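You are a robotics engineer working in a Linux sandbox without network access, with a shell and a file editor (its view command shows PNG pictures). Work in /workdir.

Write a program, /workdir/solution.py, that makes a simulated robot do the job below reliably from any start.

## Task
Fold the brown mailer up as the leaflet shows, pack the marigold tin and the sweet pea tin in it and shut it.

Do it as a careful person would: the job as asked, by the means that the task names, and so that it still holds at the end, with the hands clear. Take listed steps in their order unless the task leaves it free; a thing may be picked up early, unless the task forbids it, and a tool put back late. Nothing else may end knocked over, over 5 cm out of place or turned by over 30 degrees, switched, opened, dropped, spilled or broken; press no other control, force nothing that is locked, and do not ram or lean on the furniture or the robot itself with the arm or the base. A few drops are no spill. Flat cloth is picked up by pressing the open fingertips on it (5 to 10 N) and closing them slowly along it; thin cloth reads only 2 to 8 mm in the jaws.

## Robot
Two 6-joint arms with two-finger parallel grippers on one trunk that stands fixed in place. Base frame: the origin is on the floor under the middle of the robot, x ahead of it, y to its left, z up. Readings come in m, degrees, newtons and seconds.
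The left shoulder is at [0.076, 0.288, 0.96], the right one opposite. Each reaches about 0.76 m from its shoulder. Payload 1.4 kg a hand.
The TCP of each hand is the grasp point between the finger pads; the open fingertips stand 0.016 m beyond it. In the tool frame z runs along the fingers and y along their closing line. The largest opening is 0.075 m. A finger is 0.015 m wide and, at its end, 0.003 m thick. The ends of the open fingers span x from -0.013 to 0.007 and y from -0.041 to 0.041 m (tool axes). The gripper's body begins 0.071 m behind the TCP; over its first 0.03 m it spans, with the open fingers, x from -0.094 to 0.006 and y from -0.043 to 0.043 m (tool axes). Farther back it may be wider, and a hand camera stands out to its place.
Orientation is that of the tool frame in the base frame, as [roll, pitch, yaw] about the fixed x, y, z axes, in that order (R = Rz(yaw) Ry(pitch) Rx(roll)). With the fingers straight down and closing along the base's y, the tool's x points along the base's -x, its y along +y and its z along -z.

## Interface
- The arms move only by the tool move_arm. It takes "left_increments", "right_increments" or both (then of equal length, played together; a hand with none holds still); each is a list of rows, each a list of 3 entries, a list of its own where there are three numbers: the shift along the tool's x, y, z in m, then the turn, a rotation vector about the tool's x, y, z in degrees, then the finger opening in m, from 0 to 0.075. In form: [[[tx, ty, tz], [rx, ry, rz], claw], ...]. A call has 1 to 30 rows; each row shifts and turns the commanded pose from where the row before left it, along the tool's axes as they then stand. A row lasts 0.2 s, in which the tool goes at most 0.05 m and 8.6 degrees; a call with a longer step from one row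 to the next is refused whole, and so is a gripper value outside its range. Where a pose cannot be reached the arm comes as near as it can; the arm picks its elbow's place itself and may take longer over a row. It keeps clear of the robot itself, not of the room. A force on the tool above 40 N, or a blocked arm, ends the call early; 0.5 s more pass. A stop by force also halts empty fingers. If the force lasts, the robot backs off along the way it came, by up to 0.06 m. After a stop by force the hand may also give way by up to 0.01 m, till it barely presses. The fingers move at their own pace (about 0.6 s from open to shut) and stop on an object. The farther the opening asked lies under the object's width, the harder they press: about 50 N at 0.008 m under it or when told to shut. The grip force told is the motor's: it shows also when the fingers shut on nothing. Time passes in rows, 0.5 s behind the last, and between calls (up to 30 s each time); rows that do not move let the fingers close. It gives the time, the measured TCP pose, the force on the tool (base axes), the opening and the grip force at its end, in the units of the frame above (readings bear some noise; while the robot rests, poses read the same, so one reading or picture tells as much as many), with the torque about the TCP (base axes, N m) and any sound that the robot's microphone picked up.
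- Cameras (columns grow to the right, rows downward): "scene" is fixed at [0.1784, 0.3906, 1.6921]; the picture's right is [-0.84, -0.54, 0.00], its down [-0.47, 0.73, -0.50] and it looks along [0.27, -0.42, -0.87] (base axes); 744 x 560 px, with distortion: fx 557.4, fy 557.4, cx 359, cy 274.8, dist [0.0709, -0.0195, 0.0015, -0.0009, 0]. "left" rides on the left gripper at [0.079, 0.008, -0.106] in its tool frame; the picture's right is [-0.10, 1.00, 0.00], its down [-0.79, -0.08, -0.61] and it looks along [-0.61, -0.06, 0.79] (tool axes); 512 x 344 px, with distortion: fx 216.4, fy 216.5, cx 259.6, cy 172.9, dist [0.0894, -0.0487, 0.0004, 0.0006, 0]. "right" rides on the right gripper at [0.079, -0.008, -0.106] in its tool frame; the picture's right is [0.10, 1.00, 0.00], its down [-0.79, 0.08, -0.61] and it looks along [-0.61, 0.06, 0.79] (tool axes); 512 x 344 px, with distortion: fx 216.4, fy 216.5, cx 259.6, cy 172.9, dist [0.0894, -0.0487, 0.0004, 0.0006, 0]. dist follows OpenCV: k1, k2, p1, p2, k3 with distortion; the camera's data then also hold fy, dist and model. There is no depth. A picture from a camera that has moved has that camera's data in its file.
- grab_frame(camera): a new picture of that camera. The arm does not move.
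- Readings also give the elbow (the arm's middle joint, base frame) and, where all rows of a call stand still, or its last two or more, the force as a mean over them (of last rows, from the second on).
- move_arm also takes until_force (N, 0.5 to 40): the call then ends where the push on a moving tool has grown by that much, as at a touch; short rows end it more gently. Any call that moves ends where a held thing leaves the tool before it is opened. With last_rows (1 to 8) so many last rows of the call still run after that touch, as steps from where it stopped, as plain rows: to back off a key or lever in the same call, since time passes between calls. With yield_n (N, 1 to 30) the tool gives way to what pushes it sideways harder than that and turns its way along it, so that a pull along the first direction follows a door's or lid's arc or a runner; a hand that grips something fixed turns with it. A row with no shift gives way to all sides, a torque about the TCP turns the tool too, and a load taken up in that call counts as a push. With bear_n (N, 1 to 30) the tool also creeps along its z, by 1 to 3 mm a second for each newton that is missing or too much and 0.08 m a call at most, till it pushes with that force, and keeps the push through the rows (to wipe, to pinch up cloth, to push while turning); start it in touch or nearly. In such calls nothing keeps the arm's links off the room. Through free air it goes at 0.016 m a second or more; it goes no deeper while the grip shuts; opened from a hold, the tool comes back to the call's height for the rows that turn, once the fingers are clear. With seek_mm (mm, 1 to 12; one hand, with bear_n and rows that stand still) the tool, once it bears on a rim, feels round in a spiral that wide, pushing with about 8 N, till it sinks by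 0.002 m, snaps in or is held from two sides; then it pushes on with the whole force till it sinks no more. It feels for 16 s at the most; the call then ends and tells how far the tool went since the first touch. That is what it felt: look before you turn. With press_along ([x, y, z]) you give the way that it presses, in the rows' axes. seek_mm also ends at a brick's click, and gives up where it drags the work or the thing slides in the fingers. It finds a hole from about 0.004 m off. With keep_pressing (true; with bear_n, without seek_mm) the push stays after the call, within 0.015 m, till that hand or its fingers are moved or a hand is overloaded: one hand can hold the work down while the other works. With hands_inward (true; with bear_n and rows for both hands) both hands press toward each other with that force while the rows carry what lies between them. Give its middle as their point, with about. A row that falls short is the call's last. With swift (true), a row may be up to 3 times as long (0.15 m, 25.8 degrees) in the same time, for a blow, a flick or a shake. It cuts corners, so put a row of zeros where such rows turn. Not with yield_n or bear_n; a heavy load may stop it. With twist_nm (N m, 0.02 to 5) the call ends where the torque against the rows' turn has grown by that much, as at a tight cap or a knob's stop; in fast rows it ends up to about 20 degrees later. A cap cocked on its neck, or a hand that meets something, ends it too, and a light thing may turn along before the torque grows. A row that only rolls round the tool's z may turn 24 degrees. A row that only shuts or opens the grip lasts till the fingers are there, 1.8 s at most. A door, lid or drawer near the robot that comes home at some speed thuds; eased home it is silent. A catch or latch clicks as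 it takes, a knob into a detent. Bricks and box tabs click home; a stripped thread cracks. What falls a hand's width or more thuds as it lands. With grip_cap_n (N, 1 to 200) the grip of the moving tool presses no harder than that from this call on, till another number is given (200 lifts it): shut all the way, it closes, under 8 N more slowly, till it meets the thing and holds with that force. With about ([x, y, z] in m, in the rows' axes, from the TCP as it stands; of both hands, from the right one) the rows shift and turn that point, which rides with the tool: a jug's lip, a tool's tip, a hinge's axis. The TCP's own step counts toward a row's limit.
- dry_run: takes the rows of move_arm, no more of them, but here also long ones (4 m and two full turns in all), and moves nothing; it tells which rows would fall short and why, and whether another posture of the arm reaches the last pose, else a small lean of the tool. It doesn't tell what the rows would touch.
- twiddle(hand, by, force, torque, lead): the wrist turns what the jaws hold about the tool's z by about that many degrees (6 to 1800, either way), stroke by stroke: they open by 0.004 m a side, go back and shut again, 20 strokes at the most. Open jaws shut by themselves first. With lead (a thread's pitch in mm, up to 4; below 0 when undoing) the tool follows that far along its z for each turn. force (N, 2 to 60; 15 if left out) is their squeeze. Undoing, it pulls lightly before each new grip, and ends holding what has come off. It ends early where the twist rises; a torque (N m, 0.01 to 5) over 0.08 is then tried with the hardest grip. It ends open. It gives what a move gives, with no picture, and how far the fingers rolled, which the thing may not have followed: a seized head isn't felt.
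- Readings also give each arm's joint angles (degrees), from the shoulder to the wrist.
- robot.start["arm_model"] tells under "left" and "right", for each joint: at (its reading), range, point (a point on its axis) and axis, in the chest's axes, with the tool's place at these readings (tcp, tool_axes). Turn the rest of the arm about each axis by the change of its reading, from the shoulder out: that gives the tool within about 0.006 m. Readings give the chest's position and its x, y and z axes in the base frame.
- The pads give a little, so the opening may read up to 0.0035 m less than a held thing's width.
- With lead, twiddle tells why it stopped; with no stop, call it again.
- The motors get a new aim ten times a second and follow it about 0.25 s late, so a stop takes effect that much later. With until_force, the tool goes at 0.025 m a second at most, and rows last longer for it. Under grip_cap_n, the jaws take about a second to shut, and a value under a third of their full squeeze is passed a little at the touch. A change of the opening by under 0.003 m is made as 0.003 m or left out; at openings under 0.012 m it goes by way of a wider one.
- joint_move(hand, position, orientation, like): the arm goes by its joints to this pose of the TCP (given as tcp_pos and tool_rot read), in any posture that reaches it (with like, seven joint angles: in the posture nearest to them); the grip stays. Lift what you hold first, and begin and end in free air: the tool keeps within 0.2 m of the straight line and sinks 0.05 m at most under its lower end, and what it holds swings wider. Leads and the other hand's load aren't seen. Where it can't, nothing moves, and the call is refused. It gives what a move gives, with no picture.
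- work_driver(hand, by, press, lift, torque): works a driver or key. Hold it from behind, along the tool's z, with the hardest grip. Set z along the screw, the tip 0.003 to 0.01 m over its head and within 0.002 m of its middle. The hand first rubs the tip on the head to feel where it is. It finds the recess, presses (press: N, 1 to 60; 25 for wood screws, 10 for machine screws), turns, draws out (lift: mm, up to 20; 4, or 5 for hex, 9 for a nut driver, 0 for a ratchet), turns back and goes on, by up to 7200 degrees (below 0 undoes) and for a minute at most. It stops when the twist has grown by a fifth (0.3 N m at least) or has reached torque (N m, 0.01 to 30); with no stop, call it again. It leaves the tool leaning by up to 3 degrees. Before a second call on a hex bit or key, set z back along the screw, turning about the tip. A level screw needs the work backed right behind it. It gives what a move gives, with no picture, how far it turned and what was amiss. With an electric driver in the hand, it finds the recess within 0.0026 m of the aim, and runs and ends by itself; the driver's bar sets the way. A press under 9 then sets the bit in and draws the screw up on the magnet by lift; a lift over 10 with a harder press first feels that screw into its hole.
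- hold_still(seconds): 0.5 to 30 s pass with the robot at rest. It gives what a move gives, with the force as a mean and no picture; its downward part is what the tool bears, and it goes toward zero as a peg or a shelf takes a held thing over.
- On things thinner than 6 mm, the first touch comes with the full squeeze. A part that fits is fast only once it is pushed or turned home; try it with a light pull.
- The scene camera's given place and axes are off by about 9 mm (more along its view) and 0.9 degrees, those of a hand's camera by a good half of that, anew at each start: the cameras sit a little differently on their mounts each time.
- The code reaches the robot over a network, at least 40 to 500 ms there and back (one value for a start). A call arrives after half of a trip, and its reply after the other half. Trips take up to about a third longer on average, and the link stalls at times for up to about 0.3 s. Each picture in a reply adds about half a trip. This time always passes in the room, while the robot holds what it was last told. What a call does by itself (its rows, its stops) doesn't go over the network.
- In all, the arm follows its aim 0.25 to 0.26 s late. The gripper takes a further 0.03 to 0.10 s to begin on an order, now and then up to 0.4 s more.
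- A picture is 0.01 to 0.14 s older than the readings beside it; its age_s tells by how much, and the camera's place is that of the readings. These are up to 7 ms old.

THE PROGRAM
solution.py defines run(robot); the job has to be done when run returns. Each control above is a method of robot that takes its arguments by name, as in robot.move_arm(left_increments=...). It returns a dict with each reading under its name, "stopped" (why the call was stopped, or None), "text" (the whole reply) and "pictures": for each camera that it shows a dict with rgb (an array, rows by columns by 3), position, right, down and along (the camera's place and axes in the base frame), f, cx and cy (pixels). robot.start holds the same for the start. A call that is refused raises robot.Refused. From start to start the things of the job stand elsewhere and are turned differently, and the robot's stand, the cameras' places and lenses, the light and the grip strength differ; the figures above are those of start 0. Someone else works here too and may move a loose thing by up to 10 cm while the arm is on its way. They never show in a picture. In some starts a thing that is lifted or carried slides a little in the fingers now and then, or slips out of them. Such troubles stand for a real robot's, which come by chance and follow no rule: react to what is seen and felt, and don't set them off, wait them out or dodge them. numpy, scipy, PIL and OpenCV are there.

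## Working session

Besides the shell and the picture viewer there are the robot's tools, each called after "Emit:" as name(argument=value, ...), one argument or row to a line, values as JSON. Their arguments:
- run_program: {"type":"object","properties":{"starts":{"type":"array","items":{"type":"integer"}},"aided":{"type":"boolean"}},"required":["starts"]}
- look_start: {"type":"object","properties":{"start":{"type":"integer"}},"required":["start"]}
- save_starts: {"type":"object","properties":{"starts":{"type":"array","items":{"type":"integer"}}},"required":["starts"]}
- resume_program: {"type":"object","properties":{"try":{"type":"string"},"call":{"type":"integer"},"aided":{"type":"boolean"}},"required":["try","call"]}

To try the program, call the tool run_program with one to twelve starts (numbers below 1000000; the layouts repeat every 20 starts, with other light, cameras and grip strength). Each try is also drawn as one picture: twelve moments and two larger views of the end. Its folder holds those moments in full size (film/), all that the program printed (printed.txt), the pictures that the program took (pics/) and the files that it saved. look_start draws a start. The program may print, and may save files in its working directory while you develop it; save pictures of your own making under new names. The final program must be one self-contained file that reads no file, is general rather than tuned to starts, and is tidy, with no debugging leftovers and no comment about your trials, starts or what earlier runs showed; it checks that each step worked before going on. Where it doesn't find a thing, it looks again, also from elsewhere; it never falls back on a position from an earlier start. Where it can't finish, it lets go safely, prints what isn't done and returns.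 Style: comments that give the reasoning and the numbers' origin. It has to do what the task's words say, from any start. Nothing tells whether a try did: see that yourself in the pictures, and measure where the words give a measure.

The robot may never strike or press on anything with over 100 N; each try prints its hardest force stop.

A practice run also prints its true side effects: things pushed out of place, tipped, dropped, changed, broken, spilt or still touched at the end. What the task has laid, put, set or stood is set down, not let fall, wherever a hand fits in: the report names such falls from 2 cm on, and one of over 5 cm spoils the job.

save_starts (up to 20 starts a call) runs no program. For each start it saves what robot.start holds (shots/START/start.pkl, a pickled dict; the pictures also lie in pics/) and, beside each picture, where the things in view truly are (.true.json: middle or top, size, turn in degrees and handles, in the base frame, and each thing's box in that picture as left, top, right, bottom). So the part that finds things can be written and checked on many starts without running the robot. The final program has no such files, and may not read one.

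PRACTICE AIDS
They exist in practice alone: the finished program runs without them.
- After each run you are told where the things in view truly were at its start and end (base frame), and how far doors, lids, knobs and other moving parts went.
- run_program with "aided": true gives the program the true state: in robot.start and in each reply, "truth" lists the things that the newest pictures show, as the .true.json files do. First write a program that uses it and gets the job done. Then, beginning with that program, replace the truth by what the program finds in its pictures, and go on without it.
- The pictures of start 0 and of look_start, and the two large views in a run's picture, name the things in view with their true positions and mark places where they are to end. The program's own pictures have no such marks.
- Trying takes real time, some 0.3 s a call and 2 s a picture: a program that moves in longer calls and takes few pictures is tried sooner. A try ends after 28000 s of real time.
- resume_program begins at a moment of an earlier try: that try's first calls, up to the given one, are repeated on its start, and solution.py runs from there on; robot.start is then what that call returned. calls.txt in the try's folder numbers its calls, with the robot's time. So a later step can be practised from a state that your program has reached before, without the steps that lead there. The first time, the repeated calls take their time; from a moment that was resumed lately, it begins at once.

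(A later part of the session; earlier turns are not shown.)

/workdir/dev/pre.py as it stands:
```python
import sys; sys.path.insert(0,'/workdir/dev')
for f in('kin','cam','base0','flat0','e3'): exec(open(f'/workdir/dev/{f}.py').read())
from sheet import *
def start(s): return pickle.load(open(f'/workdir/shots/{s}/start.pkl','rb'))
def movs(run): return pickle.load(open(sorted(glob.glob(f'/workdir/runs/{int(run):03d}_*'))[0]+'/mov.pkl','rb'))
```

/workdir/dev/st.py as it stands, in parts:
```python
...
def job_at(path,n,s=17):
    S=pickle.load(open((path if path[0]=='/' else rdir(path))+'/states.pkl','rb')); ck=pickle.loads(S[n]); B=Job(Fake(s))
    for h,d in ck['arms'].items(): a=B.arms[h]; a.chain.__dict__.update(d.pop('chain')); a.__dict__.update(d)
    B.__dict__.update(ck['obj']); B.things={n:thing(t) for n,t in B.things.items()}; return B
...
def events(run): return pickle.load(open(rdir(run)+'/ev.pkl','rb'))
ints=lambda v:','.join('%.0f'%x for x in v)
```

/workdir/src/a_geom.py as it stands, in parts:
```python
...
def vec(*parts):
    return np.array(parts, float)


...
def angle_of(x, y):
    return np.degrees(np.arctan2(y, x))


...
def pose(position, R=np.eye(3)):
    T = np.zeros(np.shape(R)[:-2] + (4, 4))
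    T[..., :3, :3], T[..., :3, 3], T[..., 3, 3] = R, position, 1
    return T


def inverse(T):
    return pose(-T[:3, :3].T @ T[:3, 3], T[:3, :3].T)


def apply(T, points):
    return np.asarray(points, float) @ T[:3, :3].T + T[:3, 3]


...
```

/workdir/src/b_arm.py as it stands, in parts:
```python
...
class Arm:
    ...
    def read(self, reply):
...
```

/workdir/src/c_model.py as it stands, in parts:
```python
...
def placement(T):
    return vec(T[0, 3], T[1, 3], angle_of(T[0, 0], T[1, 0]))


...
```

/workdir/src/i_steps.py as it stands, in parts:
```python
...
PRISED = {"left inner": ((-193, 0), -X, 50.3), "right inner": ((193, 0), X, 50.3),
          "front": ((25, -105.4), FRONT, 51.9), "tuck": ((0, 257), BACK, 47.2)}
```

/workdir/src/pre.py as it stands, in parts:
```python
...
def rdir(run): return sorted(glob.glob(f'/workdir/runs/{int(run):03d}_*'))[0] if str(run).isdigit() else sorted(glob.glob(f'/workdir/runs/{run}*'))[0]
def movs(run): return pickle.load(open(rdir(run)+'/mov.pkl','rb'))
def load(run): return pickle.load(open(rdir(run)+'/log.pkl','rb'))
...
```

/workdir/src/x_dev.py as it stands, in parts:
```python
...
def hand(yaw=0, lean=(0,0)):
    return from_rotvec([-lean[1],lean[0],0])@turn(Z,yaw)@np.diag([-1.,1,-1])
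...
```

```bash
cd /workdir/src; cat h_bench.py i_steps.py m_mover.py
```

```text
class Grip:
    """A stroke as one arm plays it, with the grasp that was chosen."""

    def __init__(self, bench, arm, stroke, G):
        self.bench, self.arm, self.stroke = bench, arm, stroke
        self.chosen, self.G, self.pinching = G, G @ pose(-arm.extra * Z), False

    def poses(self, keys):
        return [self.bench.box @ key.frame @ self.G for key in keys]

    def come(self):
        first = self.stroke.keys[0]
        self.bench.travel(self.arm, self.poses([first])[0], 0 if self.pinching else first.gap)

    def play(self, run, gap=None, step=7, swing=5, **options):
        """Plays a run, given by its name or as keys."""
        keys = self.stroke.runs[run] if isinstance(run, str) else run
        gap = 0 if self.pinching else [key.gap for key in keys] if gap is None else gap
        self.arm.move(self.poses(keys), gap,
                      [self.bench.box[:3, :3] @ key.force for key in keys], step=step, swing=swing, **options)

    def pinch(self, run, force):
        """Shuts the jaws where a run ends. With a cap on their force they take about a second over it."""
        self.pinching = True
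        self.play(self.stroke.runs[run][-1:], grip_cap_n=force)
        self.arm.read(self.arm.robot.hold_still(seconds=0.7))

    def take_hold(self):
        self.play("near", step=20, free=True)
        if "shut" in self.stroke.runs:
            self.pinch("shut", 20)
        else:
            self.play("press", step=3)

    def let_go(self):
        self.pinching = False
        self.play(self.stroke.runs["away"][:1], grip_cap_n=200)
        self.play("away", step=10)

    def insist(self, run, way=None, tolerance=1.0, most=14):
        """Aims past a run's last key by what the soft arm lags, if need be only along one way."""
        key, more = self.stroke.runs[run][-1], np.zeros(3)
        for _ in range(4):
            lag = self.lag(run) if way is None else max(self.lag(run) @ way, 0) * way
            if np.linalg.norm(lag) < tolerance or np.linalg.norm(more) > most - 1:
                break
            more = (more + lag) * min(1, most / np.linalg.norm(more + lag))
            self.arm.move(self.bench.box @ pose(more) @ key.frame @ self.G, key.gap,
                          self.bench.box[:3, :3] @ key.force, step=4)

    def tip(self):
        """Where the middle between the fingertips has got to, in the box's frame."""
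        return (inverse(self.bench.box) @ self.arm.pose() @ inverse(self.G))[:3, 3]

    def lag(self, run):
        return self.stroke.runs[run][-1].frame[:3, 3] - self.tip()


class Bench:
    """The two arms and what is known of the table; moves the hands about without knocking anything."""

    def __init__(self, robot):
        self.robot = robot
        self.arms = {hand: Arm(robot, hand) for hand in ("left", "right")}
        self.arms["left"].partner, self.arms["right"].partner = self.arms["right"], self.arms["left"]
        self.box, self.angles = None, {}
        self.guesses = []       # what else the folds may be, after a step and before it has been looked at
        self.things, self.edge = {}, 0      # whatever else stands on the table, and the x of its near edge

    def margin(self, boxes, card):
        """How far the card keeps from other things and from the robot, and its floor from the table's edge."""
        nearest = lambda points: (boxes[:, 0, :3] @ points.T).min(1, initial=1e3) + boxes[:, 0, 3]
        return np.min([room_among(self.things.values(), boxes, card), nearest(corners("floor")) - self.edge,
                       nearest(card[card[:, 2] > 100]) - BEAM, nearest(card.mean(0)[None]) - self.edge - 25], 0)

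    def rest_pose(self, arm):
        side = -arm.chain.sense
        return pose(vec(300, 530 * side, TABLE + 215), turn(Z, 20 * side) @ jaws(Y))

    def room_for(self, arm, gap):
        """A function that tells how clear the arm and its load keep of everything, at the worst of some poses."""
        other = arm.partner
        points = np.vstack([arm_points(other.pose(), other.gap, other.chain.balls(other.pose()))] +
                           [apply(self.box, card_points({**self.angles, **guess}))
                            for guess in [{}, *self.guesses] if self.box is not None])

        def room(poses):
            load = np.vstack([apply(T, arm.load) for T in poses])
            return min(arm_room(self.things.values(), arm, poses, gap).min(), cdist(load, points).min(initial=99),
                       *(thing.distance(load).min(initial=99) for thing in self.things.values()),
                       *(min(hand_clearance(T, gap, points), apply(T, HAND_CORNERS)[:, 2].min() - TABLE,
                             wrist_clearance(balls, points, TABLE)) for T, balls in zip(poses, arm.chain.balls(poses))))

        return room

    def travel(self, arm, T, gap=None):
        """Through free air, straight by the joints or by the shortest detour over the table that keeps clear."""
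        opening = arm.opening if gap is None else gap
        room, first, last = self.room_for(arm, arm.gap if len(arm.load) else opening), arm.aim, arm.posture(T)
        need = min(20, room(np.array([arm.goal(), T])) - 3)
        clear = lambda poses: arm.slack(poses).min() > -3 and room(poses) > need
        lifts = [vec(0, -a, b, c, 0, 0) for a in (0, 12, 24, 36) for b, c in ((0, 0), (-15, 15), (15, 0))]
        bound = lambda q: np.clip(q, *(arm.chain.limits + [3, -3]).T)
        rest = arm.posture(self.rest_pose(arm))
        ways = [[first, bound(first + a), *via, bound(last + b), last] for a in lifts for b in lifts for via in ([], [rest])]
        ways.sort(key=lambda way: abs(np.diff(way, axis=0) * vec(1, 1, 1, 0.5, 0.5, 0.2)).sum())
        known = {}
        for way in ways:
            legs = [(a, b) for a, b in zip(way, way[1:]) if abs(a - b).max() > 0.01]
            for a, b in legs:
                key = (a.tobytes(), b.tobytes())
                known[key] = known[key] if key in known else clear(np.array(arm.between(a, b)))
                if not known[key]:
                    break
            else:
                arm.move([P for a, b in legs for P in arm.between(a, b)] + [T], opening, step=45, swing=8, free=True)
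                return arm.make_sure()
        raise NoWay(f"there is no free way for the {arm.hand} hand")

    def withdraw(self, arm):
        """Backs a hand out of whatever it was doing, along its fingers or else upward."""
        T, room = arm.pose(), self.room_for(arm, arm.gap)
        if room(T[None]) > 12 and not arm.push.any():
            return
        with suppress(Trouble):
            arm.move(T, min(arm.gap + 12 * (arm.gap > 0.8), 75), grip_cap_n=200)
        ways = [nudge(T, np.r_[75 * unit(way), 0, 0, 0]) for way in (-T[:3, 2], Z - T[:3, 2], Z, Z + X - T[:3, 2])]
        for away in sorted(ways, key=lambda away: arm.slack(away[None])[0] < 0):
            with suppress(Trouble):
                return arm.move(away, step=8)

    def park(self, arm):
        if np.linalg.norm(difference(arm.goal(), self.rest_pose(arm))) > 5:
            self.travel(arm, self.rest_pose(arm))


def floor_hold(spots):
    return hold_stroke(vec(0, 0, 0), [(u, v, 0) for u, v in spots])


def prise_step(name, angles):
    edge, out, length = PRISED[name]
    return Step(angles, prise_stroke(name, vec(*edge, 0), out, length))


def wall_step(name, angles):
    stroke, clear = (front_stroke(), (5, 18)) if name == "front" else (back_stroke(), (-24, -36))
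    return Step(angles, stroke, floor_hold(product((-35, 0, 35), clear)))


def side_hold(side):
    return floor_hold((-side_of(side) * u, v) for u in (20, 45, 65) for v in (-15, 15))


def ear_step(name, angles):
    return Step(angles, ear_stroke(name, angles), side_hold(name))


def flap_step(side, angles):
    return Step(angles, flap_stroke(side), side_hold(side))


def roll_step(side, angles):
    return Step(angles, roll_stroke(side, angles), side_hold(side))


def wing_step(side, angles):
    return Step(angles, wing_stroke(side, angles), floor_hold((-side_of(side) * u, v) for u in (0, 25, 50) for v in (-25, 0)))


def tuck_step(angles):
    return Step(angles, tuck_stroke(angles), carry_stroke([np.eye(4)], sides=True))


def pack_step(spot, hand, angles):
    axes = [jaws(turn(Z, way) @ Y, 0, lean) for way in range(0, 360, 15) for lean in range(-27, 28, 9)]
    return Step(angles, tin_stroke(vec(*spot, CARD), tin_grasps(axes), 60, 66), hands=[hand])


def lower_step(angles):
    return Step(angles, lower_stroke(angles), then=lid_step({**angles, "lid": 26}))


def lid_step(angles):
    return Step(angles, lid_stroke(angles), stop_stroke())


PRISED = {"left inner": ((-193, 0), -X, 50.3), "right inner": ((193, 0), X, 50.3),
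          "front": ((25, -105.4), FRONT, 51.9), "tuck": ((0, 257), BACK, 47.2)}
PLACES = np.array(list(product(range(225, 560, 25), range(-30, 451, 30), range(-180, 180, 15))), float)
BOXES = np.array([placed(*place) for place in PLACES])
MOVE_COST = 7       # so much merit is given up rather than move the box
GOOD_ENOUGH = 1.5   # some 7 degrees of slack and 7 mm of room


def turned_near(place, other):
    """The same place, with its yaw counted so that it is within half a turn of the other's."""
    return place - 360 * np.round((place - other)[..., 2:] / 360) * Z


def haul(place, other):
    """How far apart two places of the box are; a degree counts as 3 mm."""
    return np.linalg.norm((turned_near(place, other) - other) * [1, 1, 3], axis=-1)


def arc(place, other):
    """The box's poses on the even curve from one place to another, on which it turns about a fixed pole."""
    *chord, swing = turned_near(other, place) - place
    parts = np.linspace(0, 1, int(haul(place, other) / 14) + 2)[1:]
    lengths = parts * np.sinc(parts * swing / 360) / np.sinc(swing / 360)
    shifts = lengths[:, None] * (turn(Z, (parts - 1) * swing / 2) @ vec(*chord, 0))
    return pose(vec(*place[:2], TABLE) + shifts, turn(Z, place[2] + parts * swing))


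class Mover(Surveyor):
    """The arms cannot point back at their shoulders, so the box has to be turned and shifted to suit each step."""

    def __init__(self, robot):
        super().__init__(robot)
        self.charts = {}
        self.tried = defaultdict(list)      # for each task, where the box lay at each attempt

    def outlook(self, tasks):
        """What each place is worth for these tasks to come, if the box is moved whenever that pays."""
        worth = np.zeros(len(PLACES))
        for task in reversed(tasks):
            if task.name not in self.charts:
                self.charts[task.name] = task.step(task.before).chart(BOXES, self)
            worth += self.charts[task.name] - self.charts[task.name].max()
            worth = np.maximum(worth - worth.max(), -MOVE_COST)
        return worth

    def way_to(self, goal):
        """The first leg of a free way for the box, which may go round one corner; None if there is no such way."""
        now, card = placement(self.box), thinned(card_points(self.angles, RIMS), 8)
        margin = min(15, self.margin(self.box[None], card)[0] - 2)
        corners = PLACES[self.margin(BOXES, card) > 15]
        for corner in [goal, *corners[np.argsort(haul(corners, now) + haul(corners, goal))[:600]]]:
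            if haul(now, corner) > 5 and self.margin(np.vstack([arc(now, corner), arc(corner, goal)]), card).min() > margin:
                return list(inverse(self.box) @ arc(now, corner))
        return None

    def best_place(self, step, chart, later):
        worth = chart - chart.max() + self.outlook(later) - haul(PLACES, placement(self.box)) / 150
        for _ in range(25):
            k = worth.argmax()
            if chart[k] <= NO_GO / 2:
                break
            plan = step.plan(BOXES[k], self)
            if plan and plan[0] > chart[k] - 4 and self.way_to(PLACES[k]):
                return PLACES[k]
            worth[haul(PLACES, PLACES[k]) < 50] -= 3       # its neighbours are likely to fail alike
            worth[k] = -np.inf
        raise NoWay("there is no place for the box where the arms can work on it")

    def arrange(self, task, later):
        """Returns the grips for a task, once the box lies where it can be done, and not where it has failed twice."""
        goal = None
        shunned = lambda places: sum(8 * (haul(places, place) < 70) for place in self.tried[task.name][1:])
        for _ in range(10):
            step, now = task.step(self.angles), placement(self.box)
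            chart, plan = step.chart(BOXES, self) - shunned(PLACES), step.plan(self.box, self)
            arrived = goal is not None and haul(now, goal) < 25
            if plan and (arrived or plan[0] - shunned(now) > min(chart.max() - MOVE_COST, GOOD_ENOUGH)):
                return plan[1:]
            try:
                if goal is None or arrived:
                    goal = self.best_place(step, chart, later)
                self.slide_toward(goal)
            except NoWay:
                if plan:
                    return plan[1:]
                raise
        raise Trouble("the box does not get to its place")

    def slide_toward(self, goal):
        """Slides the box as far along its way as one hand can in one go."""
        flat = self.angles.get("front", 0) < 60
        way = self.way_to(goal) or []
        spots = [vec(u, 0, 0) for u in range(-100, 101, 50)] + [v * Y for v in (90, 150) if self.angles.get("back", 0) < 3]
        for count in range(len(way), 0, -max(1, len(way) // 8)):
            stroke = drag_stroke(way[:count], spots) if flat else carry_stroke(way[:count], len(self.locked) > 10)
            plan = Step(self.angles, stroke).plan(self.box, self, -20)
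            if plan:
                break
        else:
            raise NoWay("no hand can slide the box")
        grip = self.begin(*plan[1:])
        grip.take_hold()
        self.trail = [self.box] + [self.box @ T for T in way[:count]]
        if flat:    # the card's friction on the table, some 0.45 of the press, opposes each tip's own motion
            keys = grip.stroke.runs["press"] + grip.stroke.runs["slide"]
            tips = np.array([apply(key.frame @ grip.G, [(0, -36, 16), (0, 36, 16)]) for key in keys])
            for key, moves in zip(keys[1:], np.diff(tips, axis=0)):
                key.force += 0.45 * abs(key.force[2]) * np.mean([unit(move) for move in moves], 0)
        grip.play("slide", step=14 if flat else 20)
        grip.let_go()
        self.box = self.box @ way[count - 1]
        self.inspect()

    def begin(self, grip, holder=None):
        """Brings the hands to their strokes; each checks with its own camera where the box is before it goes down."""
        self.park(grip.arm if holder else grip.arm.partner)
        if holder:
            holder.come()
            self.aim_at_box(holder.arm)
            holder.take_hold()
        grip.come()
        self.aim_at_box(grip.arm)
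        return grip
```

```bash
cd /workdir/src; cat n_job.py o_run.py; cat ../dev/prises.py; cat pre.py; cat ../dev/st.py
```

```text
class Folder(Mover):
    """How each stroke is played."""

    def prise(self, name, grip):
        arm, out = grip.arm, PRISED[name][1]
        grip.play("near", step=20, free=True)
        arm.settle()
        grip.play("land", step=3)
        # The jaws' force tells how hard the outer tip drags on the table; at about 5 N it is down, but not stuck.
        bias = 0
        for k, key in enumerate(grip.stroke.runs["shut"]):
            key.frame = key.frame @ pose(0 * Z, tilted(out, bias))
            grip.play([key], step=3)
            bias += np.clip(0.2 * (arm.grip - 5), -0.6, 0.6) * (k > 0)
        try:
            grip.play("start", arm.opening, swing=4)
            grip.play("lift", arm.opening, swing=4)
            grip.play("free")
        except Trouble:
            arm.move(raised(arm.goal(), 10), grip.stroke.keys[0].gap, step=4)
        grip.play("away", step=8)

    def wedge(self, grip):
        grip.play("near", step=15, free=True)
        grip.arm.settle()
        grip.play("under", step=3)

    def overfold(self, grip):
        grip.play("over")
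        grip.insist("over", unit(grip.stroke.runs["over"][-1].force))
        grip.play("back")
        grip.play("away", step=12)

    def raise_wall(self, grip):
        self.wedge(grip)
        grip.play("rise")
        self.overfold(grip)

    def fold_ear(self, grip):
        grip.play("near", step=15, free=True)
        grip.arm.settle()
        self.overfold(grip)

    def raise_flap(self, grip):
        self.wedge(grip)
        grip.play("rise")
        grip.play("back")
        grip.play("away", step=12)

    def roll_flap(self, side, grip):
        grip.play("near", step=15, free=True)
        grip.play("over")
        grip.play("down", step=4)
        clicks = grip.arm.clicks
        grip.play("shut")
        grip.pinch("shut", 4)
        for key in grip.stroke.runs["home"]:
            if grip.arm.clicks == clicks:
                grip.play([key])
        grip.play(grip.stroke.runs["away"][:1])
        grip.let_go()
        if grip.arm.clicks > clicks:
            self.clicked.add(side)

    def fold_wing(self, grip):
        grip.play("near", step=15, free=True)
        grip.arm.settle()
        grip.play("sweep")
        grip.play("shut")
        grip.pinch("shut", 50)
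        grip.let_go()

    def bend_tuck(self, grip):
        grip.play("near", step=15, free=True)
        grip.pinch("shut", 15)
        grip.play("bend", step=10, swing=7)
        grip.play("back", step=10, swing=7)
        grip.let_go()

    def packing(self, name, angles):
        """The step that puts a tin down: at one end of the box, or well beside the tin that is already there."""
        place = self.things[name].place[:3, 3]
        arm = min(self.arms.values(), key=lambda arm: np.linalg.norm(arm.chain.points[0] - place))
        u = next((-np.sign(u) * np.clip(68 - abs(u), 36, 47) for u, _, _ in self.packed.values()), 72 * TINS.index(name) - 36)
        return pack_step((u, -3), arm.hand, angles)

    def reach_for(self, name, put):
        """Brings the open hand over a tin, with the same lean that setting it down needs, so that it stays level."""
        arm, things = put.arm, self.things
        picking = lambda grasps: tin_stroke(apply(inverse(self.box), things[name].place[:3, 3] + (things[name].height - TIN_HEIGHT) * Z),
                                            grasps, 75, 50).among(self.angles)
        for _ in range(3):
            stroke = picking([(pose(0 * Z, turn(Z, way)) @ put.chosen, 0) for way in range(0, 360, 10)])
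            self.things = {key: thing for key, thing in things.items() if key not in (name, "board")}
            G, self.things = stroke.choose(arm, self.box, self)[1], things
            if G is None:
                raise Trouble(f"the {name} is out of reach")
            Grip(self, arm, stroke, G).come()
            before = things.pop(name).place[:3, 3]
            now = self.note_tin(name, self.look(arm.hand), before[:2], 120)
            if now is None or name in self.packed:
                break
            if np.linalg.norm(now - before) < 12:
                return Grip(self, arm, picking([(G, 0)]), G)
        raise Trouble(f"the {name} is not where it was")

    def set_down(self, grip):
        grip.pinching = True
        grip.come()
        grip.arm.settle()
        grip.play("near", step=10)
        grip.play("down", step=3)
        grip.arm.load = np.zeros((0, 3))
        grip.let_go()

    def pack(self, name, put):
        arm, pick = put.arm, self.reach_for(name, put)
        holding = lambda: 2 * TIN_RADIUS - 12 < arm.gap < 2 * TIN_RADIUS + 5
        pick.play("near", step=15, free=True)
        arm.settle()
        pick.play("down")
        pick.pinch("down", 25)
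        tin = self.things.pop(name)
        if not holding():
            pick.let_go()
            raise Trouble(f"the {name} was missed")
        arm.load = apply(inverse(arm.pose()) @ tin.place, ring(TIN_RADIUS, tin.height - TIN_HEIGHT))
        try:
            pick.play("away", step=12)
            put.pinching = True
            put.come()
            self.aim_at_box(arm)
        except Trouble:
            if holding():
                self.set_down(pick)
            raise
        finally:
            if not holding():
                arm.load = np.zeros((0, 3))
        if not holding():
            raise Trouble(f"the {name} has slipped out")
        self.set_down(put)
        self.note_tin(name, self.look(arm.hand), self.box[:2, 3], 120)

    def lower_lid(self, grip):
        grip.play("near", step=15, free=True)
        grip.play("draw")
        grip.play("away")

    def shut_lid(self, grip):
        grip.play("near", step=15, free=True)
        grip.arm.settle()
        grip.play("draw", step=5)
        grip.play("press", step=4)
        grip.play("away", step=12)


# `done` is asked with the number of attempts so far; `guesses` are the folds after a success and after usual failures;
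# `before` are the folds at its beginning if all goes as expected.
Task = namedtuple("Task", "name done step work guesses before")
SIDES = ("left", "right")
ATTEMPTS = 6


class Job(Folder):
    """Always does the first thing that the pictures show to be still undone."""

    def __init__(self, robot):
        super().__init__(robot)
        self.tasks, self.clicked = [], set()
        self.list_tasks()

    def add(self, name, done, step, work, *guesses):
        before = {name: angle for task in self.tasks for guess in task.guesses[:1] for name, angle in guess.items()}
        self.tasks.append(Task(name, done, step, work, guesses, before))

    def past(self, *limits):
        """A test for any one of some folds being past its angle; each attempt makes that 1 degree easier."""
        return lambda attempts: any(self.angles.get(name, 0) > angle - attempts for name, angle in limits)

    def list_tasks(self):
        """In the leaflet's order, after the four free edges have been prised off the table."""
        for name, root in (("left inner", "left outer"), ("right inner", "right outer"), ("front", "front"), ("tuck", "back")):
            self.add(f"prise the {name} flap", self.past((name, 9), (root, 30)), partial(prise_step, name),
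                     partial(self.prise, name), {name: 12})
        ears = lambda wall: {f"{side} {wall} ear": -38 for side in SIDES}
        self.add("raise the back wall", self.past(("back", 76), ("left back ear", 30)), partial(wall_step, "back"), self.raise_wall,
                 {"back": 95, "lid": -7, "tuck": 7, "left wing": 0, "right wing": 0, **ears("back")})
        self.add("raise the front wall", self.past(("front", 76), ("left front ear", 30)), partial(wall_step, "front"), self.raise_wall,
                 {"front": 95, **ears("front")})
        for side, wall in product(SIDES, ("back", "front")):
            name = f"{side} {wall} ear"
            self.add(f"fold the {name} in", self.past((name, 68), (f"{side} outer", 35)), partial(ear_step, name),
                     self.fold_ear, {name: 85})
        for side in SIDES:      # an outer wall only stays up once its inner wall has latched
            self.add(f"raise the {side} flap", self.past((f"{side} outer", 35)), partial(flap_step, side), self.raise_flap,
                     side_angles(side, 50, 14, 14))
            self.add(f"roll the {side} flap in", lambda attempts, side=side: f"{side} inner" in self.locked,
                     partial(roll_step, side), partial(self.roll_flap, side),
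                     side_angles(side, 90, 90, 90), side_angles(side, 65, 45, 45))
        for side in SIDES:
            self.add(f"fold the {side} wing", self.past((f"{side} wing", 92), ("lid", 15)), partial(wing_step, side),
                     self.fold_wing, {f"{side} wing": 97, "lid": -5})
        self.add("bend the tuck", self.past(("tuck", 42), ("lid", 15)), tuck_step, self.bend_tuck, {"lid": -23, "tuck": 49})
        for name in TINS:
            self.add(f"pack the {name}", lambda attempts, name=name: name in self.packed, partial(self.packing, name),
                     partial(self.pack, name))
        self.add("lower the lid", self.past(("lid", 15)), lower_step, self.lower_lid, {"lid": 26, "tuck": 50})
        self.add("shut the lid", self.past(("lid", 84)), lid_step, self.shut_lid,
                 {"lid": 90, "tuck": 90, "left wing": 92, "right wing": 92}, {"lid": 35, "tuck": 60})

    def undone(self):
        return [task for task in self.tasks if not task.done(len(self.tried[task.name]))]

    def attempt(self, task, later):
        try:
            grip, holder = self.arrange(task, later)
        finally:
            self.tried[task.name].append(placement(self.box))
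        self.begin(grip, holder)
        self.guesses = list(task.guesses)
        task.work(grip)
        if holder:
            holder.let_go()

    def take_stock(self):
        """A side counts as latched when it stands square and its tabs have clicked, or have been pressed home twice."""
        for arm in self.arms.values():
            self.withdraw(arm)
        self.inspect()
        for side in SIDES:
            home = side_angles(side, 90, 90, 90)
            outer, top, inner = (self.angles.get(f"{side} {part}", 0) for part in ("outer", "top", "inner"))
            if outer > 80 and outer + top + inner > 255 and (side in self.clicked or len(self.tried[f"roll the {side} flap in"]) > 1):
                self.locked.update(home)
                self.angles.update(home)
        for name in TINS:
            if name not in self.things and name not in self.packed:
                self.seek_tin(name, [self.look("scene")])

    def finish(self):
        self.survey()
        while self.undone():
            task, *later = self.undone()
            if len(self.tried[task.name]) == ATTEMPTS:
                raise Trouble(f"{ATTEMPTS} attempts to {task.name} have failed")
            try:
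                self.attempt(task, later)
            except Trouble as trouble:
                print(f"Could not {task.name}: {trouble}.")
            self.take_stock()

    def stand_clear(self):
        """Lowers what a hand may still hold till it rests, lets go, and takes both hands away."""
        for arm in self.arms.values():
            if len(arm.load):
                with suppress(Trouble):
                    arm.move(raised(arm.goal(), TABLE - apply(arm.goal(), arm.load)[:, 2].min()), step=5, until_force=15)
                arm.load = np.zeros((0, 3))
                arm.move(arm.pose(), 75)
            self.withdraw(arm)
        for arm in self.arms.values():
            with suppress(Trouble):
                self.park(arm)


def run(robot):
    job = Job(robot)
    try:
        job.finish()
    except (Trouble, robot.Refused) as trouble:
        print(f"Stopped: {trouble}. Not done: {', '.join(task.name for task in job.undone())}.")
    job.stand_clear()
exec(open('/workdir/dev/st.py').read())
import os
for run in sys.argv[1:]:
    s=int(run.split('start')[1]); E=events(run); M=movs(run); L=load(run); B=job_at(run,min(pickle.load(open(rdir(run)+'/states.pkl','rb'))),s)
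    for k,e in enumerate(E):
        if e['kind']=='inspect' and e['task'].startswith('prise') and e['guesses']:
            name=list(e['guesses'][0])[0]; edge,out,Ln=PRISED[name]; box=E[k-1]['got'][0]; m=[m for m in M if E[k-1]['n']<m['n']<=e['n']]; arm=B.arms[m[0]['hand'][0]]; o=[]
            got=(e['true'] or e['got'])[1][name]
            if '-f' in os.environ.get('O','') and got>8: continue
            for j,x in enumerate(m[-13:-1]):
                arm.read(x['r']); T=inverse(box)@arm.pose(); sg=np.sign(T[:3,1]@out); tips=apply(T,[(0,-sg*arm.gap/2,16+arm.extra),(0,sg*arm.gap/2,16+arm.extra)]); r=(tips-vec(*edge,0))@out
                if j in(0,6,8,9,10): o.append('[%.1f,%.1f z%.1f,%.1f]'%(r[0]+Ln,r[1],*tips[:,2]))
                if j: o.append('%.0f'%arm.grip)
            print(k,short(name),arm.hand[0],'%.0f'%got,*o,'moved',ints(placement(inverse(box)@e['got'][0])))
import sys,glob,json; sys.path.insert(0,'/workdir/dev')
for f in sorted(glob.glob('/workdir/src/[a-w]_*.py'))+['/workdir/src/x_dev.py']: exec(compile(open(f).read(),f,'exec'))
from sheet import sheet
def start(s): return pickle.load(open(f'/workdir/shots/{s}/start.pkl','rb'))
def rdir(run): return sorted(glob.glob(f'/workdir/runs/{int(run):03d}_*'))[0] if str(run).isdigit() else sorted(glob.glob(f'/workdir/runs/{run}*'))[0]
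def movs(run): return pickle.load(open(rdir(run)+'/mov.pkl','rb'))
def load(run): return pickle.load(open(rdir(run)+'/log.pkl','rb'))
class Fake:
    def __init__(s,n): s.start=start(n)
def truths(s):
    T={}
    for f in glob.glob(f'/workdir/shots/{s}/pics/*.true.json'):
        t=json.load(open(f))
        for x in (t if isinstance(t,list) else t.get('things',t)): T[x['name']]=x
    return T
def true_box(T): m=T['brown mailer']; return placed(m['centre'][0]*1e3,m['centre'][1]*1e3,m['yaw'])
exec(open('/workdir/dev/vis.py').read())
def job_at(path,n,s=17):
    S=pickle.load(open((path if path[0]=='/' else rdir(path))+'/states.pkl','rb')); ck=pickle.loads(S[n]); B=Job(Fake(s))
    for h,d in ck['arms'].items(): a=B.arms[h]; a.chain.__dict__.update(d.pop('chain')); a.__dict__.update(d)
    B.__dict__.update(ck['obj']); B.things={n:thing(t) for n,t in B.things.items()}; return B
def thing(d): t=Thing.__new__(Thing); t.__dict__.update(d); return t
def events(run): return pickle.load(open(rdir(run)+'/ev.pkl','rb'))
ints=lambda v:','.join('%.0f'%x for x in v)
```

```bash
cd /workdir; cat runs/072_start9/story.txt | cut -c1-330; cat > /tmp/q.py <<'E'
exec(open('/workdir/dev/st.py').read())
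L=load('074'); M=movs('074')
for p in L[:26]:
    m=p['truth']['brown mailer']; print(p['n'],p['cam'],'brown mailer' in p['fresh'],np.round(m['centre'],3),m['yaw'],p['truth']['tuck flap']['now'],np.round(p['truth']['tuck flap']['centre'],3))
E
python3 /tmp/q.py
```

```text
survey 80 305,168,-94 edge 209 l 849,182,6 mt 431,-230,0 spt 356,-176,0 b 393,-208,-126 scene 4
80 plif ;l 0 ;1 0.92 li=13 |
106 prif ;l 0 ;3 0.92 ri=13 |
133 pff ;to 350,90,15 ;l 0 ;5 0.93* | slid261 ;l 0 ;7 0.93 f=4 |
181 pff ;l 0 ;9 0.92 f=14 |
206 ptf ;l 24 ;11 0.94 | f-6
233 ptf ;l 18 ;13 0.94 | f-6
260 ptf ;to 350,90,15 ;l 0 ;15 0.92 | slid243 ;to 350,90,15 ;l 0 ;17 0.92 | slid201 ;l 0 ;19 0.94 |
315 ptf ;to 350,90,15 ;l 0 ;21 0.92 | slid163 ;l 0 ;23 0.94 |
356 ptf ;to 350,90,15 ;l 0 ;25 0.92 | slid135 ;to 350,90,15 ;l 0 ;27 0.92 | slid96 ;l 0 ;29 0.93 |
411 prif ;l 0 ;31 0.87 ri=21 |
439 ptf ;to 350,90,15 ;l 0 ;33 0.93 ri=18 | slid79 ;l 0 ;35 0.93 t=14 |
480 rbw ;to 350,90,15 ;l 0 ;37 0.93 | slid77 ;l 10 ;40 0.88 b=86 l=-7 lbe=-35 rbe=-35 |
521 rfw ;r 0 ;43 0.87 f=89 lfe=-32 rfe=-32 |
548 flbei ;to 350,120,-90 ;l 0 ;45 0.86 | ;l 0 ;48 0.83 b=82 lbe=80 |
589 flfei ;to 425,90,-105 ;l 0 ;50 0.81 rbe=-30 | ;l 8 ;53 0.82 f=82 lfe=82 |
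628 frbei ;r 0 ;56 0.82 b=70 rbe=76 |
652 rbw ;! there is no place for the box where the arms can work on it ['arrange', 'best_place'] ;57 0.84 |
659 rbw ;! there is no place for the box where the arms can work on it ['arrange', 'best_place'] ;58 0.84 |
666 rbw ;! there is no place for the box where the arms can work on it ['arrange', 'best_place'] ;59 0.84 |
673 rbw ;! there is no place for the box where the arms can work on it ['arrange', 'best_place'] ;60 0.84 |
680 rbw ;! there is no place for the box where the arms can work on it ['arrange', 'best_place'] ;61 0.84 |
STOP 6 attempts to raise the back wall have failed
208 left True [0.4 0.2 0.7] -62.0 0.0 [0.6 0.3 0.7]
224 left True [0.4 0.2 0.7] -62.0 0.0 [0.6 0.3 0.7]
226 left True [0.4 0.2 0.7] -62.0 0.0 [0.6 0.3 0.7]
228 left True [0.4 0.2 0.7] -62.0 0.0 [0.6 0.3 0.7]
241 left True [0.4 0.2 0.7] -62.0 0.0 [0.6 0.3 0.7]
243 left True [0.3 0.2 0.7] -62.0 0.0 [0.6 0.3 0.7]
245 left True [0.3 0.2 0.7] -62.0 0.0 [0.6 0.3 0.7]
253 left True [0.3 0.2 0.7] -62.0 0.4 [0.6 0.3 0.7]
255 left True [0.3 0.2 0.7] -62.0 0.1 [0.5 0.3 0.7]
257 left True [0.3 0.2 0.7] -62.0 0.1 [0.5 0.3 0.7]
265 left True [0.3 0.2 0.7] -62.0 0.1 [0.5 0.3 0.7]
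267 left True [0.3 0.2 0.7] -63.0 0.1 [0.5 0.3 0.7]
269 left True [0.3 0.2 0.7] -63.0 0.1 [0.5 0.3 0.7]
275 left True [0.3 0.2 0.7] -63.0 0.2 [0.5 0.3 0.7]
277 left True [0.3 0.2 0.7] -63.0 0.2 [0.5 0.3 0.7]
279 left True [0.3 0.2 0.7] -63.0 0.2 [0.5 0.3 0.7]
287 left True [0.3 0.2 0.7] -63.0 0.0 [0.5 0.3 0.7]
289 left True [0.3 0.2 0.7] -63.0 0.0 [0.5 0.3 0.7]
291 left True [0.3 0.2 0.7] -63.0 0.0 [0.5 0.3 0.7]
294 left True [0.3 0.2 0.7] -63.0 0.0 [0.5 0.3 0.7]
296 scene True [0.3 0.2 0.7] -63.0 0.0 [0.5 0.3 0.7]
298 left True [0.3 0.2 0.7] -63.0 0.0 [0.5 0.3 0.7]
305 left True [0.3 0.2 0.7] -60.0 0.0 [0.5 0.3 0.7]
308 left True [0.3 0.2 0.7] -60.0 0.0 [0.5 0.3 0.7]
310 scene True [0.3 0.2 0.7] -60.0 0.0 [0.5 0.3 0.7]
312 left True [0.3 0.2 0.7] -60.0 0.0 [0.5 0.3 0.7]
```

```bash
cd /workdir; cat > /tmp/q.py <<'E'
exec(open('/workdir/dev/st.py').read())
L=load('074'); M=movs('074'); E=events('074')
B=job_at('072_start9',206,9); print(ints(placement(B.box)),ints(placement(B.K)))
for p in L[:22]:
    m=p['truth']['brown mailer']; print(p['n'],ints(np.array(m['centre'][:2])*1e3),end='; ')
print()
for e in E[:7]: print(e['kind'],e['n'],ints(placement(e['box'])),ints(placement(e['got'][0])),ints(placement(e['true'][0])))
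edge,out,Ln=PRISED['tuck']; box=E[0]['got'][0]; arm=B.arms['left']
for x in M:
    if 208<x['n']<244:
        arm.read(x['r']); T=inverse(box)@arm.pose(); sg=np.sign(T[:3,1]@out); tips=apply(T,[(0,-sg*arm.gap/2,16+arm.extra),(0,sg*arm.gap/2,16+arm.extra)]); r=(tips-vec(*edge,0))@out
        print(x['n'],'gap %.1f grip %.0f [%.1f,%.1f z%.1f,%.1f] u%.0f'%(arm.gap,arm.grip,r[0]+Ln,r[1],*tips[:,2],tips[0,0]),x['r']['stopped'] or '')
E
python3 /tmp/q.py
```

```text
365,215,-61 -2,-2,1
208 373,209; 224 371,208; 226 361,202; 228 361,202; 241 360,201; 243 350,195; 245 350,195; 253 348,194; 255 336,189; 257 336,189; 265 334,188; 267 321,184; 269 321,184; 275 321,184; 277 318,183; 279 318,183; 287 310,179; 289 307,178; 291 307,178; 294 307,178; 296 307,178; 298 307,178; 
aim 207 365,215,-61 366,215,-61 368,213,-61
aim 227 353,208,-61 355,207,-61 356,205,-61
aim 244 342,201,-61 344,199,-61 345,198,-61
aim 256 329,194,-61 329,193,-61 331,192,-61
aim 268 314,189,-62 314,189,-62 316,187,-62
aim 278 311,188,-62 311,189,-62 313,186,-62
inspect 289 300,183,-62 301,182,-62 302,181,-62
209 gap 66.4 grip 0 [-15.5,3.6 z11.9,8.4] u-2 
210 gap 66.4 grip 0 [-11.8,7.3 z10.8,7.4] u-2 
211 gap 66.4 grip 0 [-13.4,5.7 z12.9,9.3] u-0 
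212 gap 66.4 grip 0 [-14.0,5.1 z11.4,7.7] u-1 
213 gap 66.4 grip 0 [-15.4,3.7 z11.5,7.4] u-1 
214 gap 66.4 grip 0 [-17.5,1.5 z3.3,-1.7] u-3 
215 gap 63.2 grip 0 [-15.3,0.6 z2.8,-0.8] u-3 
216 gap 60.0 grip 0 [-12.4,0.3 z2.2,-0.7] u-2 
217 gap 56.8 grip 0 [-9.2,0.3 z1.0,-0.9] u-3 
218 gap 54.8 grip 3 [-7.8,-0.2 z0.8,-0.8] u-3 
219 gap 51.6 grip 4 [-5.1,-0.7 z0.1,-1.5] u-3 
220 gap 48.4 grip 5 [-2.6,-1.4 z0.2,-1.4] u-3 
221 gap 45.2 grip 4 [-0.1,-2.2 z0.5,-1.2] u-3 
222 gap 42.4 grip 6 [2.0,-2.9 z-0.0,-1.4] u-3 
223 gap 40.8 grip 0 [2.7,-4.9 z3.3,13.0] u-2 
225 gap 63.6 grip 0 [-9.6,6.6 z15.2,20.0] u5 
227 gap 66.8 grip 0 [-27.7,-8.2 z48.6,45.2] u2 
229 gap 66.8 grip 0 [-25.7,-6.1 z14.5,11.3] u3 
230 gap 66.8 grip 0 [-26.0,-6.4 z13.2,9.9] u3 
231 gap 66.8 grip 0 [-27.3,-7.8 z10.9,7.6] u2 
232 gap 66.4 grip 0 [-31.1,-12.0 z2.3,-2.1] u-2 
233 gap 63.2 grip 0 [-28.6,-12.7 z2.0,-1.4] u-1 
234 gap 60.0 grip 0 [-25.8,-13.1 z1.5,-1.4] u-0 
235 gap 56.8 grip 0 [-23.1,-13.5 z0.8,-1.5] u-0 
236 gap 54.8 grip 4 [-20.7,-13.1 z0.4,-1.3] u-0 
237 gap 51.6 grip 5 [-18.4,-14.0 z-0.3,-1.8] u-1 
238 gap 48.4 grip 4 [-16.1,-15.0 z-0.1,-1.7] u-1 
239 gap 45.2 grip 5 [-13.1,-15.1 z-0.1,-1.6] u-1 
240 gap 40.0 grip 0 [-9.5,-17.9 z2.9,12.5] u1 
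242 gap 62.8 grip 0 [-21.3,-5.9 z14.2,18.8] u5 
```

```bash
cd /workdir; cat src/c_model.py | sed -n 1,103p; cat > dev/drags.py <<'E'
exec(open('/workdir/dev/st.py').read())
for run in sys.argv[1:]:
    s=int(run.split('start')[1]); E=events(run); M=movs(run); S=pickle.load(open(rdir(run)+'/states.pkl','rb')); B=job_at(run,min(S),s) if S else job_at('072_start9',206,9)
    for k,e in enumerate(E):
        if e['kind']=='inspect' and e['trail']:
            box=e['trail'][0]; m=[m for m in M if E[k-1]['n']<m['n']<=e['n']]; arm=B.arms[m[0]['hand'][0]]; o=[]
            for x in m[1:-2]:
                arm.read(x['r']); T=inverse(box)@arm.pose(); tips=apply(T,[(0,-arm.gap/2,16+arm.extra),(0,arm.gap/2,16+arm.extra)])
                o.append('(%s a%.0f z%s)'%(ints(tips.mean(0)[:2]),angle_of(*T[:2,1]),ints(tips[:,2])))
            print(k,arm.hand[0],*o,'plan',ints(placement(inverse(box)@e['trail'][-1])),'got',ints(placement(inverse(box)@e['got'][0])))
E
python3 dev/drags.py 074_start9
```

```text
TABLE = 740.0       # height of the table top
CARD = 1.6          # thickness of the card
TIN_RADIUS, TIN_HEIGHT, BOARD = 26.5, 26.0, 11.0     # the tins, and the thickness of the board under them


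def placed(x, y, yaw):
    return pose(vec(x, y, TABLE), turn(Z, yaw))


def placement(T):
    return vec(T[0, 3], T[1, 3], angle_of(T[0, 0], T[1, 0]))


def mirrored(outline):
    return [(-u, v) for u, v in outline[::-1]]


def blank_panels():
    """Name -> (parent, a point of the crease, the crease's axis, outline), all in the flat blank.

    The box's frame has u along the long side (to the right, seen from the front), v from the front
    toward the lid and w up; its origin is on the table under the middle of the floor.
    """
    notch = [(11 * cos(a), -105.4 + 11 * sin(a)) for a in range(180, -1, -36)]
    tuck = [(73.6, 209.8), (73.4, 238), (68.6, 250.5), (57, 257.4)]
    panels = {
        "floor": (None, None, None, [(-85.7, -53.5), (85.7, -53.5), (85.7, 53.5), (-85.7, 53.5)]),
        "front": ("floor", (0, -53.5), -X, [(83.4, -105.4), (83.4, -53.5), (-83.4, -53.5), (-83.4, -105.4)] + notch),
        "back": ("floor", (0, 53.5), X, [(-83.4, 53.5), (83.4, 53.5), (83.4, 105.4), (-83.4, 105.4)]),
        "lid": ("back", (0, 105.4), X, [(-78, 105.4), (78, 105.4), (78, 209.8), (-78, 209.8)]),
        "tuck": ("lid", (0, 209.8), X, tuck + mirrored(tuck)),
    }
    ear = [(83.4, 55.3), (132.8, 55.3), (132.8, 88.3), (109.6, 102), (83.4, 104.4)]
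    inner = [(142.7, 51.3), (193.3, 48.4), (193.3, 38.5), (195.1, 36.5), (195.1, 20), (193.3, 18)]
    right = {
        "back ear": ("back", 83.4, ear),
        "front ear": ("front", 83.4, [(u, -v) for u, v in ear[::-1]]),
        "outer": ("floor", 85.7, [(85.7, -54.2), (137.8, -54.2), (137.8, 54.2), (85.7, 54.2)]),
        "top": ("{} outer", 137.8, [(137.8, -53), (142.7, -52), (142.7, 52), (137.8, 53)]),
        "inner": ("{} top", 142.7, [(u, -v) for u, v in inner] + inner[::-1]),
        "wing": ("lid", 78, [(78, 108), (85, 110), (95, 115.5), (107.3, 128.3), (121.7, 152.5), (121.7, 190.7), (78, 206.2)]),
    }
    for side, sign in (("right", 1), ("left", -1)):
        for name, (parent, u, outline) in right.items():
            panels[f"{side} {name}"] = (parent.format(side), (sign * u, 0), -sign * Y,
                                        outline if sign > 0 else mirrored(outline))
    return panels


PANELS = blank_panels()


def panel_poses(angles):
    """Where each panel's part of the flat blank is taken by these fold angles (missing ones are flat)."""
    poses = {}
    for name, (parent, point, axis, _) in PANELS.items():
        if parent is None:
            poses[name] = np.eye(4)
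        else:
            R, p = turn(axis, angles.get(name, 0)), vec(*point, CARD / 2)
            poses[name] = poses[parent] @ pose(p - R @ p, R)
    return poses


def corners(name):
    outline = np.array(PANELS[name][3], float)
    return np.c_[outline, np.full(len(outline), CARD / 2)]


def along_rim(name, pitch):
    rim = corners(name)
    return np.vstack([np.linspace(a, b, int(np.linalg.norm(b - a) / pitch) + 1, endpoint=False)
                      for a, b in zip(rim, np.roll(rim, -1, 0))])


def all_over(name):
    rim = corners(name)[:, :2].astype(np.float32)
    inside = [(u, v, CARD / 2) for u, v in product(*(np.arange(min(c) + 4, max(c), 9) for c in rim.T))
              if cv2.pointPolygonTest(rim, (float(u), float(v)), False) > 0]
    return np.vstack([along_rim(name, 6), np.reshape(inside, (-1, 3))])


RIMS = {name: along_rim(name, 18) for name in PANELS}
GRIDS = {name: all_over(name) for name in PANELS}


def card_points(angles, points=GRIDS):
    return np.vstack([apply(T, points[name]) for name, T in panel_poses(angles).items()])


def thinned(points, pitch=5):
    return points[np.unique(np.round(points / pitch) @ vec(1, 1e3, 1e6), return_index=True)[1]]


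FLAT = thinned(card_points({}), 22)


def on_panel(name, angles, u, v, off=0):
    """A point `off` the panel's outer face, and the way in which a push there folds it."""
    T = panel_poses(angles)[name]
    return apply(T, (u, v, -off)), T[:3, 2]


8 l (-51,-6 a71 z2,1) (-9,-10 a88 z2,2) plan 39,7,17 got 25,-0,3
10 l (-53,-5 a57 z2,1) (-39,-9 a72 z2,1) plan 13,5,14 got 2,-0,1
12 l (-54,-5 a52 z3,1) (-38,-11 a68 z3,2) plan 9,6,14 got 2,0,1
14 l (-56,-6 a40 z3,1) (-46,-13 a55 z3,2) plan 5,5,14 got -1,0,0
19 l (-53,-5 a59 z3,1) (55,-37 a88 z3,3) plan 123,-13,29 got 81,-19,10
21 l (-104,-3 a42 z3,2) (-67,-29 a63 z3,3) plan 40,-1,20 got 14,-8,2
23 l (-105,-1 a40 z3,2) (-82,-20 a60 z3,3) plan 25,6,18 got 6,-1,2
25 l (-103,-2 a39 z3,2) (-88,-15 a57 z3,3) plan 18,9,17 got 1,1,1
```

```bash
cd /workdir; python3 dev/drags.py 072_start9 072_start17 | cut -c1-200; python3 dev/prises.py 072_start9 072_start17 | cut -c1-220
```

```text
5 l (111,-2 a90 z4,3) (60,176 a-161 z10,3) plan 73,49,109 got -55,55,33
15 l (111,-2 a90 z2,2) (157,45 a165 z9,2) plan 102,-58,75 got -4,13,6
17 l (117,1 a90 z2,2) (156,25 a159 z7,2) plan 94,-79,69 got 2,-25,13
21 l (113,-1 a90 z2,2) (149,16 a147 z4,2) plan 77,-68,57 got 6,-18,11
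25 l (114,-1 a90 z2,2) (144,12 a135 z4,2) plan 58,-55,46 got 4,-7,8
27 l (117,-0 a90 z3,3) (144,7 a127 z5,2) plan 44,-54,38 got 10,-21,10
33 l (113,1 a90 z2,2) (132,5 a117 z5,2) plan 26,-32,28 got 2,-6,4
37 l (114,-2 a90 z2,2) (130,4 a113 z4,2) plan 24,-25,24 got -5,6,2
45 l (23,-52 a90 z25,25) (23,-52 a90 z25,25) (-24,-31 a7 z25,25) plan 22,-1,-84 got 29,-1,-83
50 l (24,-54 a90 z25,25) (23,-55 a90 z24,24) (41,12 a74 z28,28) plan 30,70,-16 got 37,70,-16
5 r (2,-37 a-180 z2,2) (-6,28 a-87 z4,3) plan -25,22,93 got -4,64,14
9 r (3,-40 a-180 z1,1) (43,-95 a-115 z1,5) plan 23,-64,64 got 10,-29,21
15 l (-3,-37 a0 z1,1) (8,-66 a43 z5,2) plan -4,-34,43 got 1,-2,2
17 l (-3,-35 a-0 z2,1) (6,-63 a40 z4,1) plan -6,-30,41 got 2,-1,3
19 l (-2,-35 a-0 z2,1) (4,-64 a37 z4,1) plan -11,-29,38 got -2,-2,2
21 l (-1,-34 a-0 z1,1) (3,-62 a34 z3,2) plan -11,-26,35 got -3,-5,4
25 l (-3,-34 a0 z2,1) (0,-56 a31 z4,2) plan -11,-19,32 got -2,-0,2
27 l (-1,-34 a-0 z2,1) (1,-56 a29 z3,2) plan -11,-17,30 got -3,-2,3
29 l (-2,-34 a-0 z2,1) (-0,-51 a26 z3,2) plan -10,-13,27 got -3,1,3
31 l (-4,-35 a-0 z2,1) (-3,-52 a22 z3,1) plan -10,-13,24 got -1,1,2
33 l (-4,-33 a-0 z1,1) (-4,-49 a20 z3,2) plan -11,-13,22 got -3,-2,2
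35 l (-4,-32 a0 z2,1) (-5,-46 a19 z3,1) plan -10,-9,20 got -3,-2,1
37 l (-2,-36 a-0 z2,1) (-4,-48 a17 z3,1) plan -9,-7,19 got -3,-2,2
39 l (-3,-35 a-0 z2,1) (-4,-44 a15 z3,1) plan -7,-4,16 got -2,0,1
41 l (-3,-34 a-0 z2,1) (-3,-43 a14 z3,1) plan -6,-4,15 got -2,-1,1
43 l (-3,-35 a-0 z2,1) (-3,-41 a13 z3,2) plan -6,-2,15 got -1,1,1
46 l (-2,-33 a-0 z2,1) (-4,-40 a12 z2,2) plan -6,-3,14 got -1,1,1
48 l (-2,-36 a-0 z2,1) (-3,-41 a12 z3,2) plan -6,-2,13 got -2,-1,1
56 l (-25,-54 a90 z26,26) (-25,-54 a90 z25,25) (-59,10 a13 z23,23) plan -2,-0,-78 got 1,-3,-78
1 li l 13 [-13.3,5.1 z1.4,-2.1] 0 0 3 7 2 [-0.1,0.7 z-0.1,-1.9] 5 5 [4.5,-0.7 z-0.5,-2.2] 7 [2.9,-6.0 z3.4,20.5] 4 [1.6,-12.1 z4.2,30.0] 5 0 moved 3,-0,0
3 ri l 13 [-13.6,5.6 z4.9,1.4] 0 0 2 1 10 [0.2,0.2 z3.2,1.6] 1 9 [4.4,-0.7 z3.2,1.7] 8 [2.8,-6.0 z5.7,23.7] 8 [2.2,-11.6 z5.3,32.0] 8 0 moved -3,-1,-0
7 f l 4 [-9.7,8.7 z2.5,0.1] 0 2 1 2 8 [1.3,2.2 z1.5,0.1] 4 6 [6.5,1.8 z1.8,0.4] 6 [5.3,-4.6 z2.8,20.7] 0 [5.3,-9.9 z3.3,30.3] 0 0 moved -2,-1,0
9 f l 14 [-10.8,8.0 z2.2,-0.1] 0 3 1 3 6 [-0.3,1.0 z1.2,-0.1] 6 5 [4.9,0.6 z1.6,0.1] 9 [3.5,-5.0 z3.4,21.7] 6 [2.6,-11.2 z3.9,31.7] 5 0 moved -3,1,0
11 t l 0 [-17.8,1.2 z2.4,-1.9] 0 0 0 6 2 [-3.2,-1.6 z0.6,-0.9] 5 1 [4.5,-1.5 z0.5,-0.4] 0 [3.6,-5.7 z3.6,19.7] 0 [2.4,-11.9 z3.4,27.6] 0 0 moved -1,-9,0
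13 t l 0 [-16.9,2.2 z2.1,-2.0] 0 0 0 2 4 [-1.8,-1.4 z-0.4,-1.4] 3 5 [2.6,-3.0 z-0.2,-1.2] 6 [1.7,-8.2 z3.1,18.7] 0 [0.8,-13.6 z3.4,27.0] 0 0 moved -1,-9,0
19 t l 0 [-15.5,3.5 z0.7,-3.6] 0 0 0 7 0 [-1.4,-0.6 z-0.7,-2.5] 2 6 [2.2,-2.2 z-1.5,-3.1] 8 [2.8,-6.7 z2.0,17.5] 0 [2.2,-11.7 z2.4,26.1] 0 0 moved 1,-6,-0
23 t l 0 [-15.9,2.3 z0.9,-3.3] 0 0 0 7 0 [-1.2,-1.2 z-0.6,-2.3] 4 6 [3.3,-1.9 z-1.2,-3.1] 8 [3.2,-6.7 z1.8,17.3] 0 [2.6,-12.1 z1.7,24.9] 0 0 moved 1,-6,0
29 t l 0 [-13.1,6.0 z0.6,-2.8] 0 2 2 8 3 [-1.0,0.9 z-0.8,-2.6] 8 9 [5.9,-0.2 z-0.7,-2.6] 3 [3.8,-6.3 z1.4,17.4] 0 [3.0,-11.5 z2.1,25.8] 0 0 moved -1,-6,-0
31 ri l 21 [-17.2,1.9 z2.4,-2.2] 0 0 0 5 0 [-1.9,-1.4 z0.4,-1.1] 5 8 [2.6,-2.1 z0.1,-2.0] 11 [2.7,-6.5 z3.8,21.6] 7 [1.9,-12.4 z4.1,30.7] 8 0 moved -0,-0,-0
35 t l 14 [-14.8,4.4 z0.9,-2.7] 0 0 3 6 6 [-1.3,-0.2 z-0.4,-2.2] 6 1 [3.4,-1.8 z-0.2,-2.0] 8 [1.6,-7.2 z2.5,18.3] 8 [0.4,-12.8 z3.6,27.7] 7 0 moved -1,-3,0
1 li l 12 [-9.8,8.9 z0.8,-2.0] 0 4 4 9 1 [0.9,2.2 z-0.3,-1.9] 8 0 [6.6,1.3 z-0.5,-2.0] 10 [5.5,-4.1 z3.0,20.6] 5 [4.4,-10.2 z4.3,30.6] 5 0 moved 1,-1,-0
3 ri r 11 [-10.0,9.3 z-0.9,-3.1] 0 2 3 9 2 [2.6,2.7 z-1.6,-3.0] 2 8 [8.4,3.5 z-1.1,-2.5] 7 [5.1,-4.1 z2.9,20.8] 4 [3.7,-10.4 z4.3,30.8] 5 0 moved -1,0,0
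7 f l 12 [-10.3,8.6 z2.0,0.0] 1 1 2 4 5 [0.7,1.6 z1.7,0.6] 5 7 [6.2,0.6 z1.5,0.3] 6 [4.0,-5.4 z4.4,22.3] 5 [3.3,-11.3 z5.6,32.8] 4 0 moved -1,1,0
11 t l 0 [-13.6,5.6 z3.5,0.9] 0 1 6 3 5 [-0.2,0.8 z2.8,1.3] 3 8 [5.1,-0.6 z2.8,1.2] 4 [3.6,-6.2 z4.7,20.5] 0 [2.9,-11.4 z4.1,27.9] 0 0 moved 1,-3,0
13 t l 1 [-13.8,4.8 z3.6,1.1] 0 0 4 4 2 [-0.6,0.9 z3.1,1.7] 6 2 [3.5,-1.6 z2.8,1.5] 7 [2.7,-6.9 z4.2,20.0] 0 [1.8,-12.4 z4.3,27.9] 0 0 moved 0,-3,0
23 t l 14 [-13.6,4.9 z3.1,-0.2] 0 1 3 6 3 [-0.2,0.6 z1.9,0.4] 7 6 [5.7,0.4 z1.8,0.1] 3 [3.3,-5.2 z3.8,20.0] 3 [2.3,-11.0 z4.0,28.5] 3 0 moved -1,-2,-0
```

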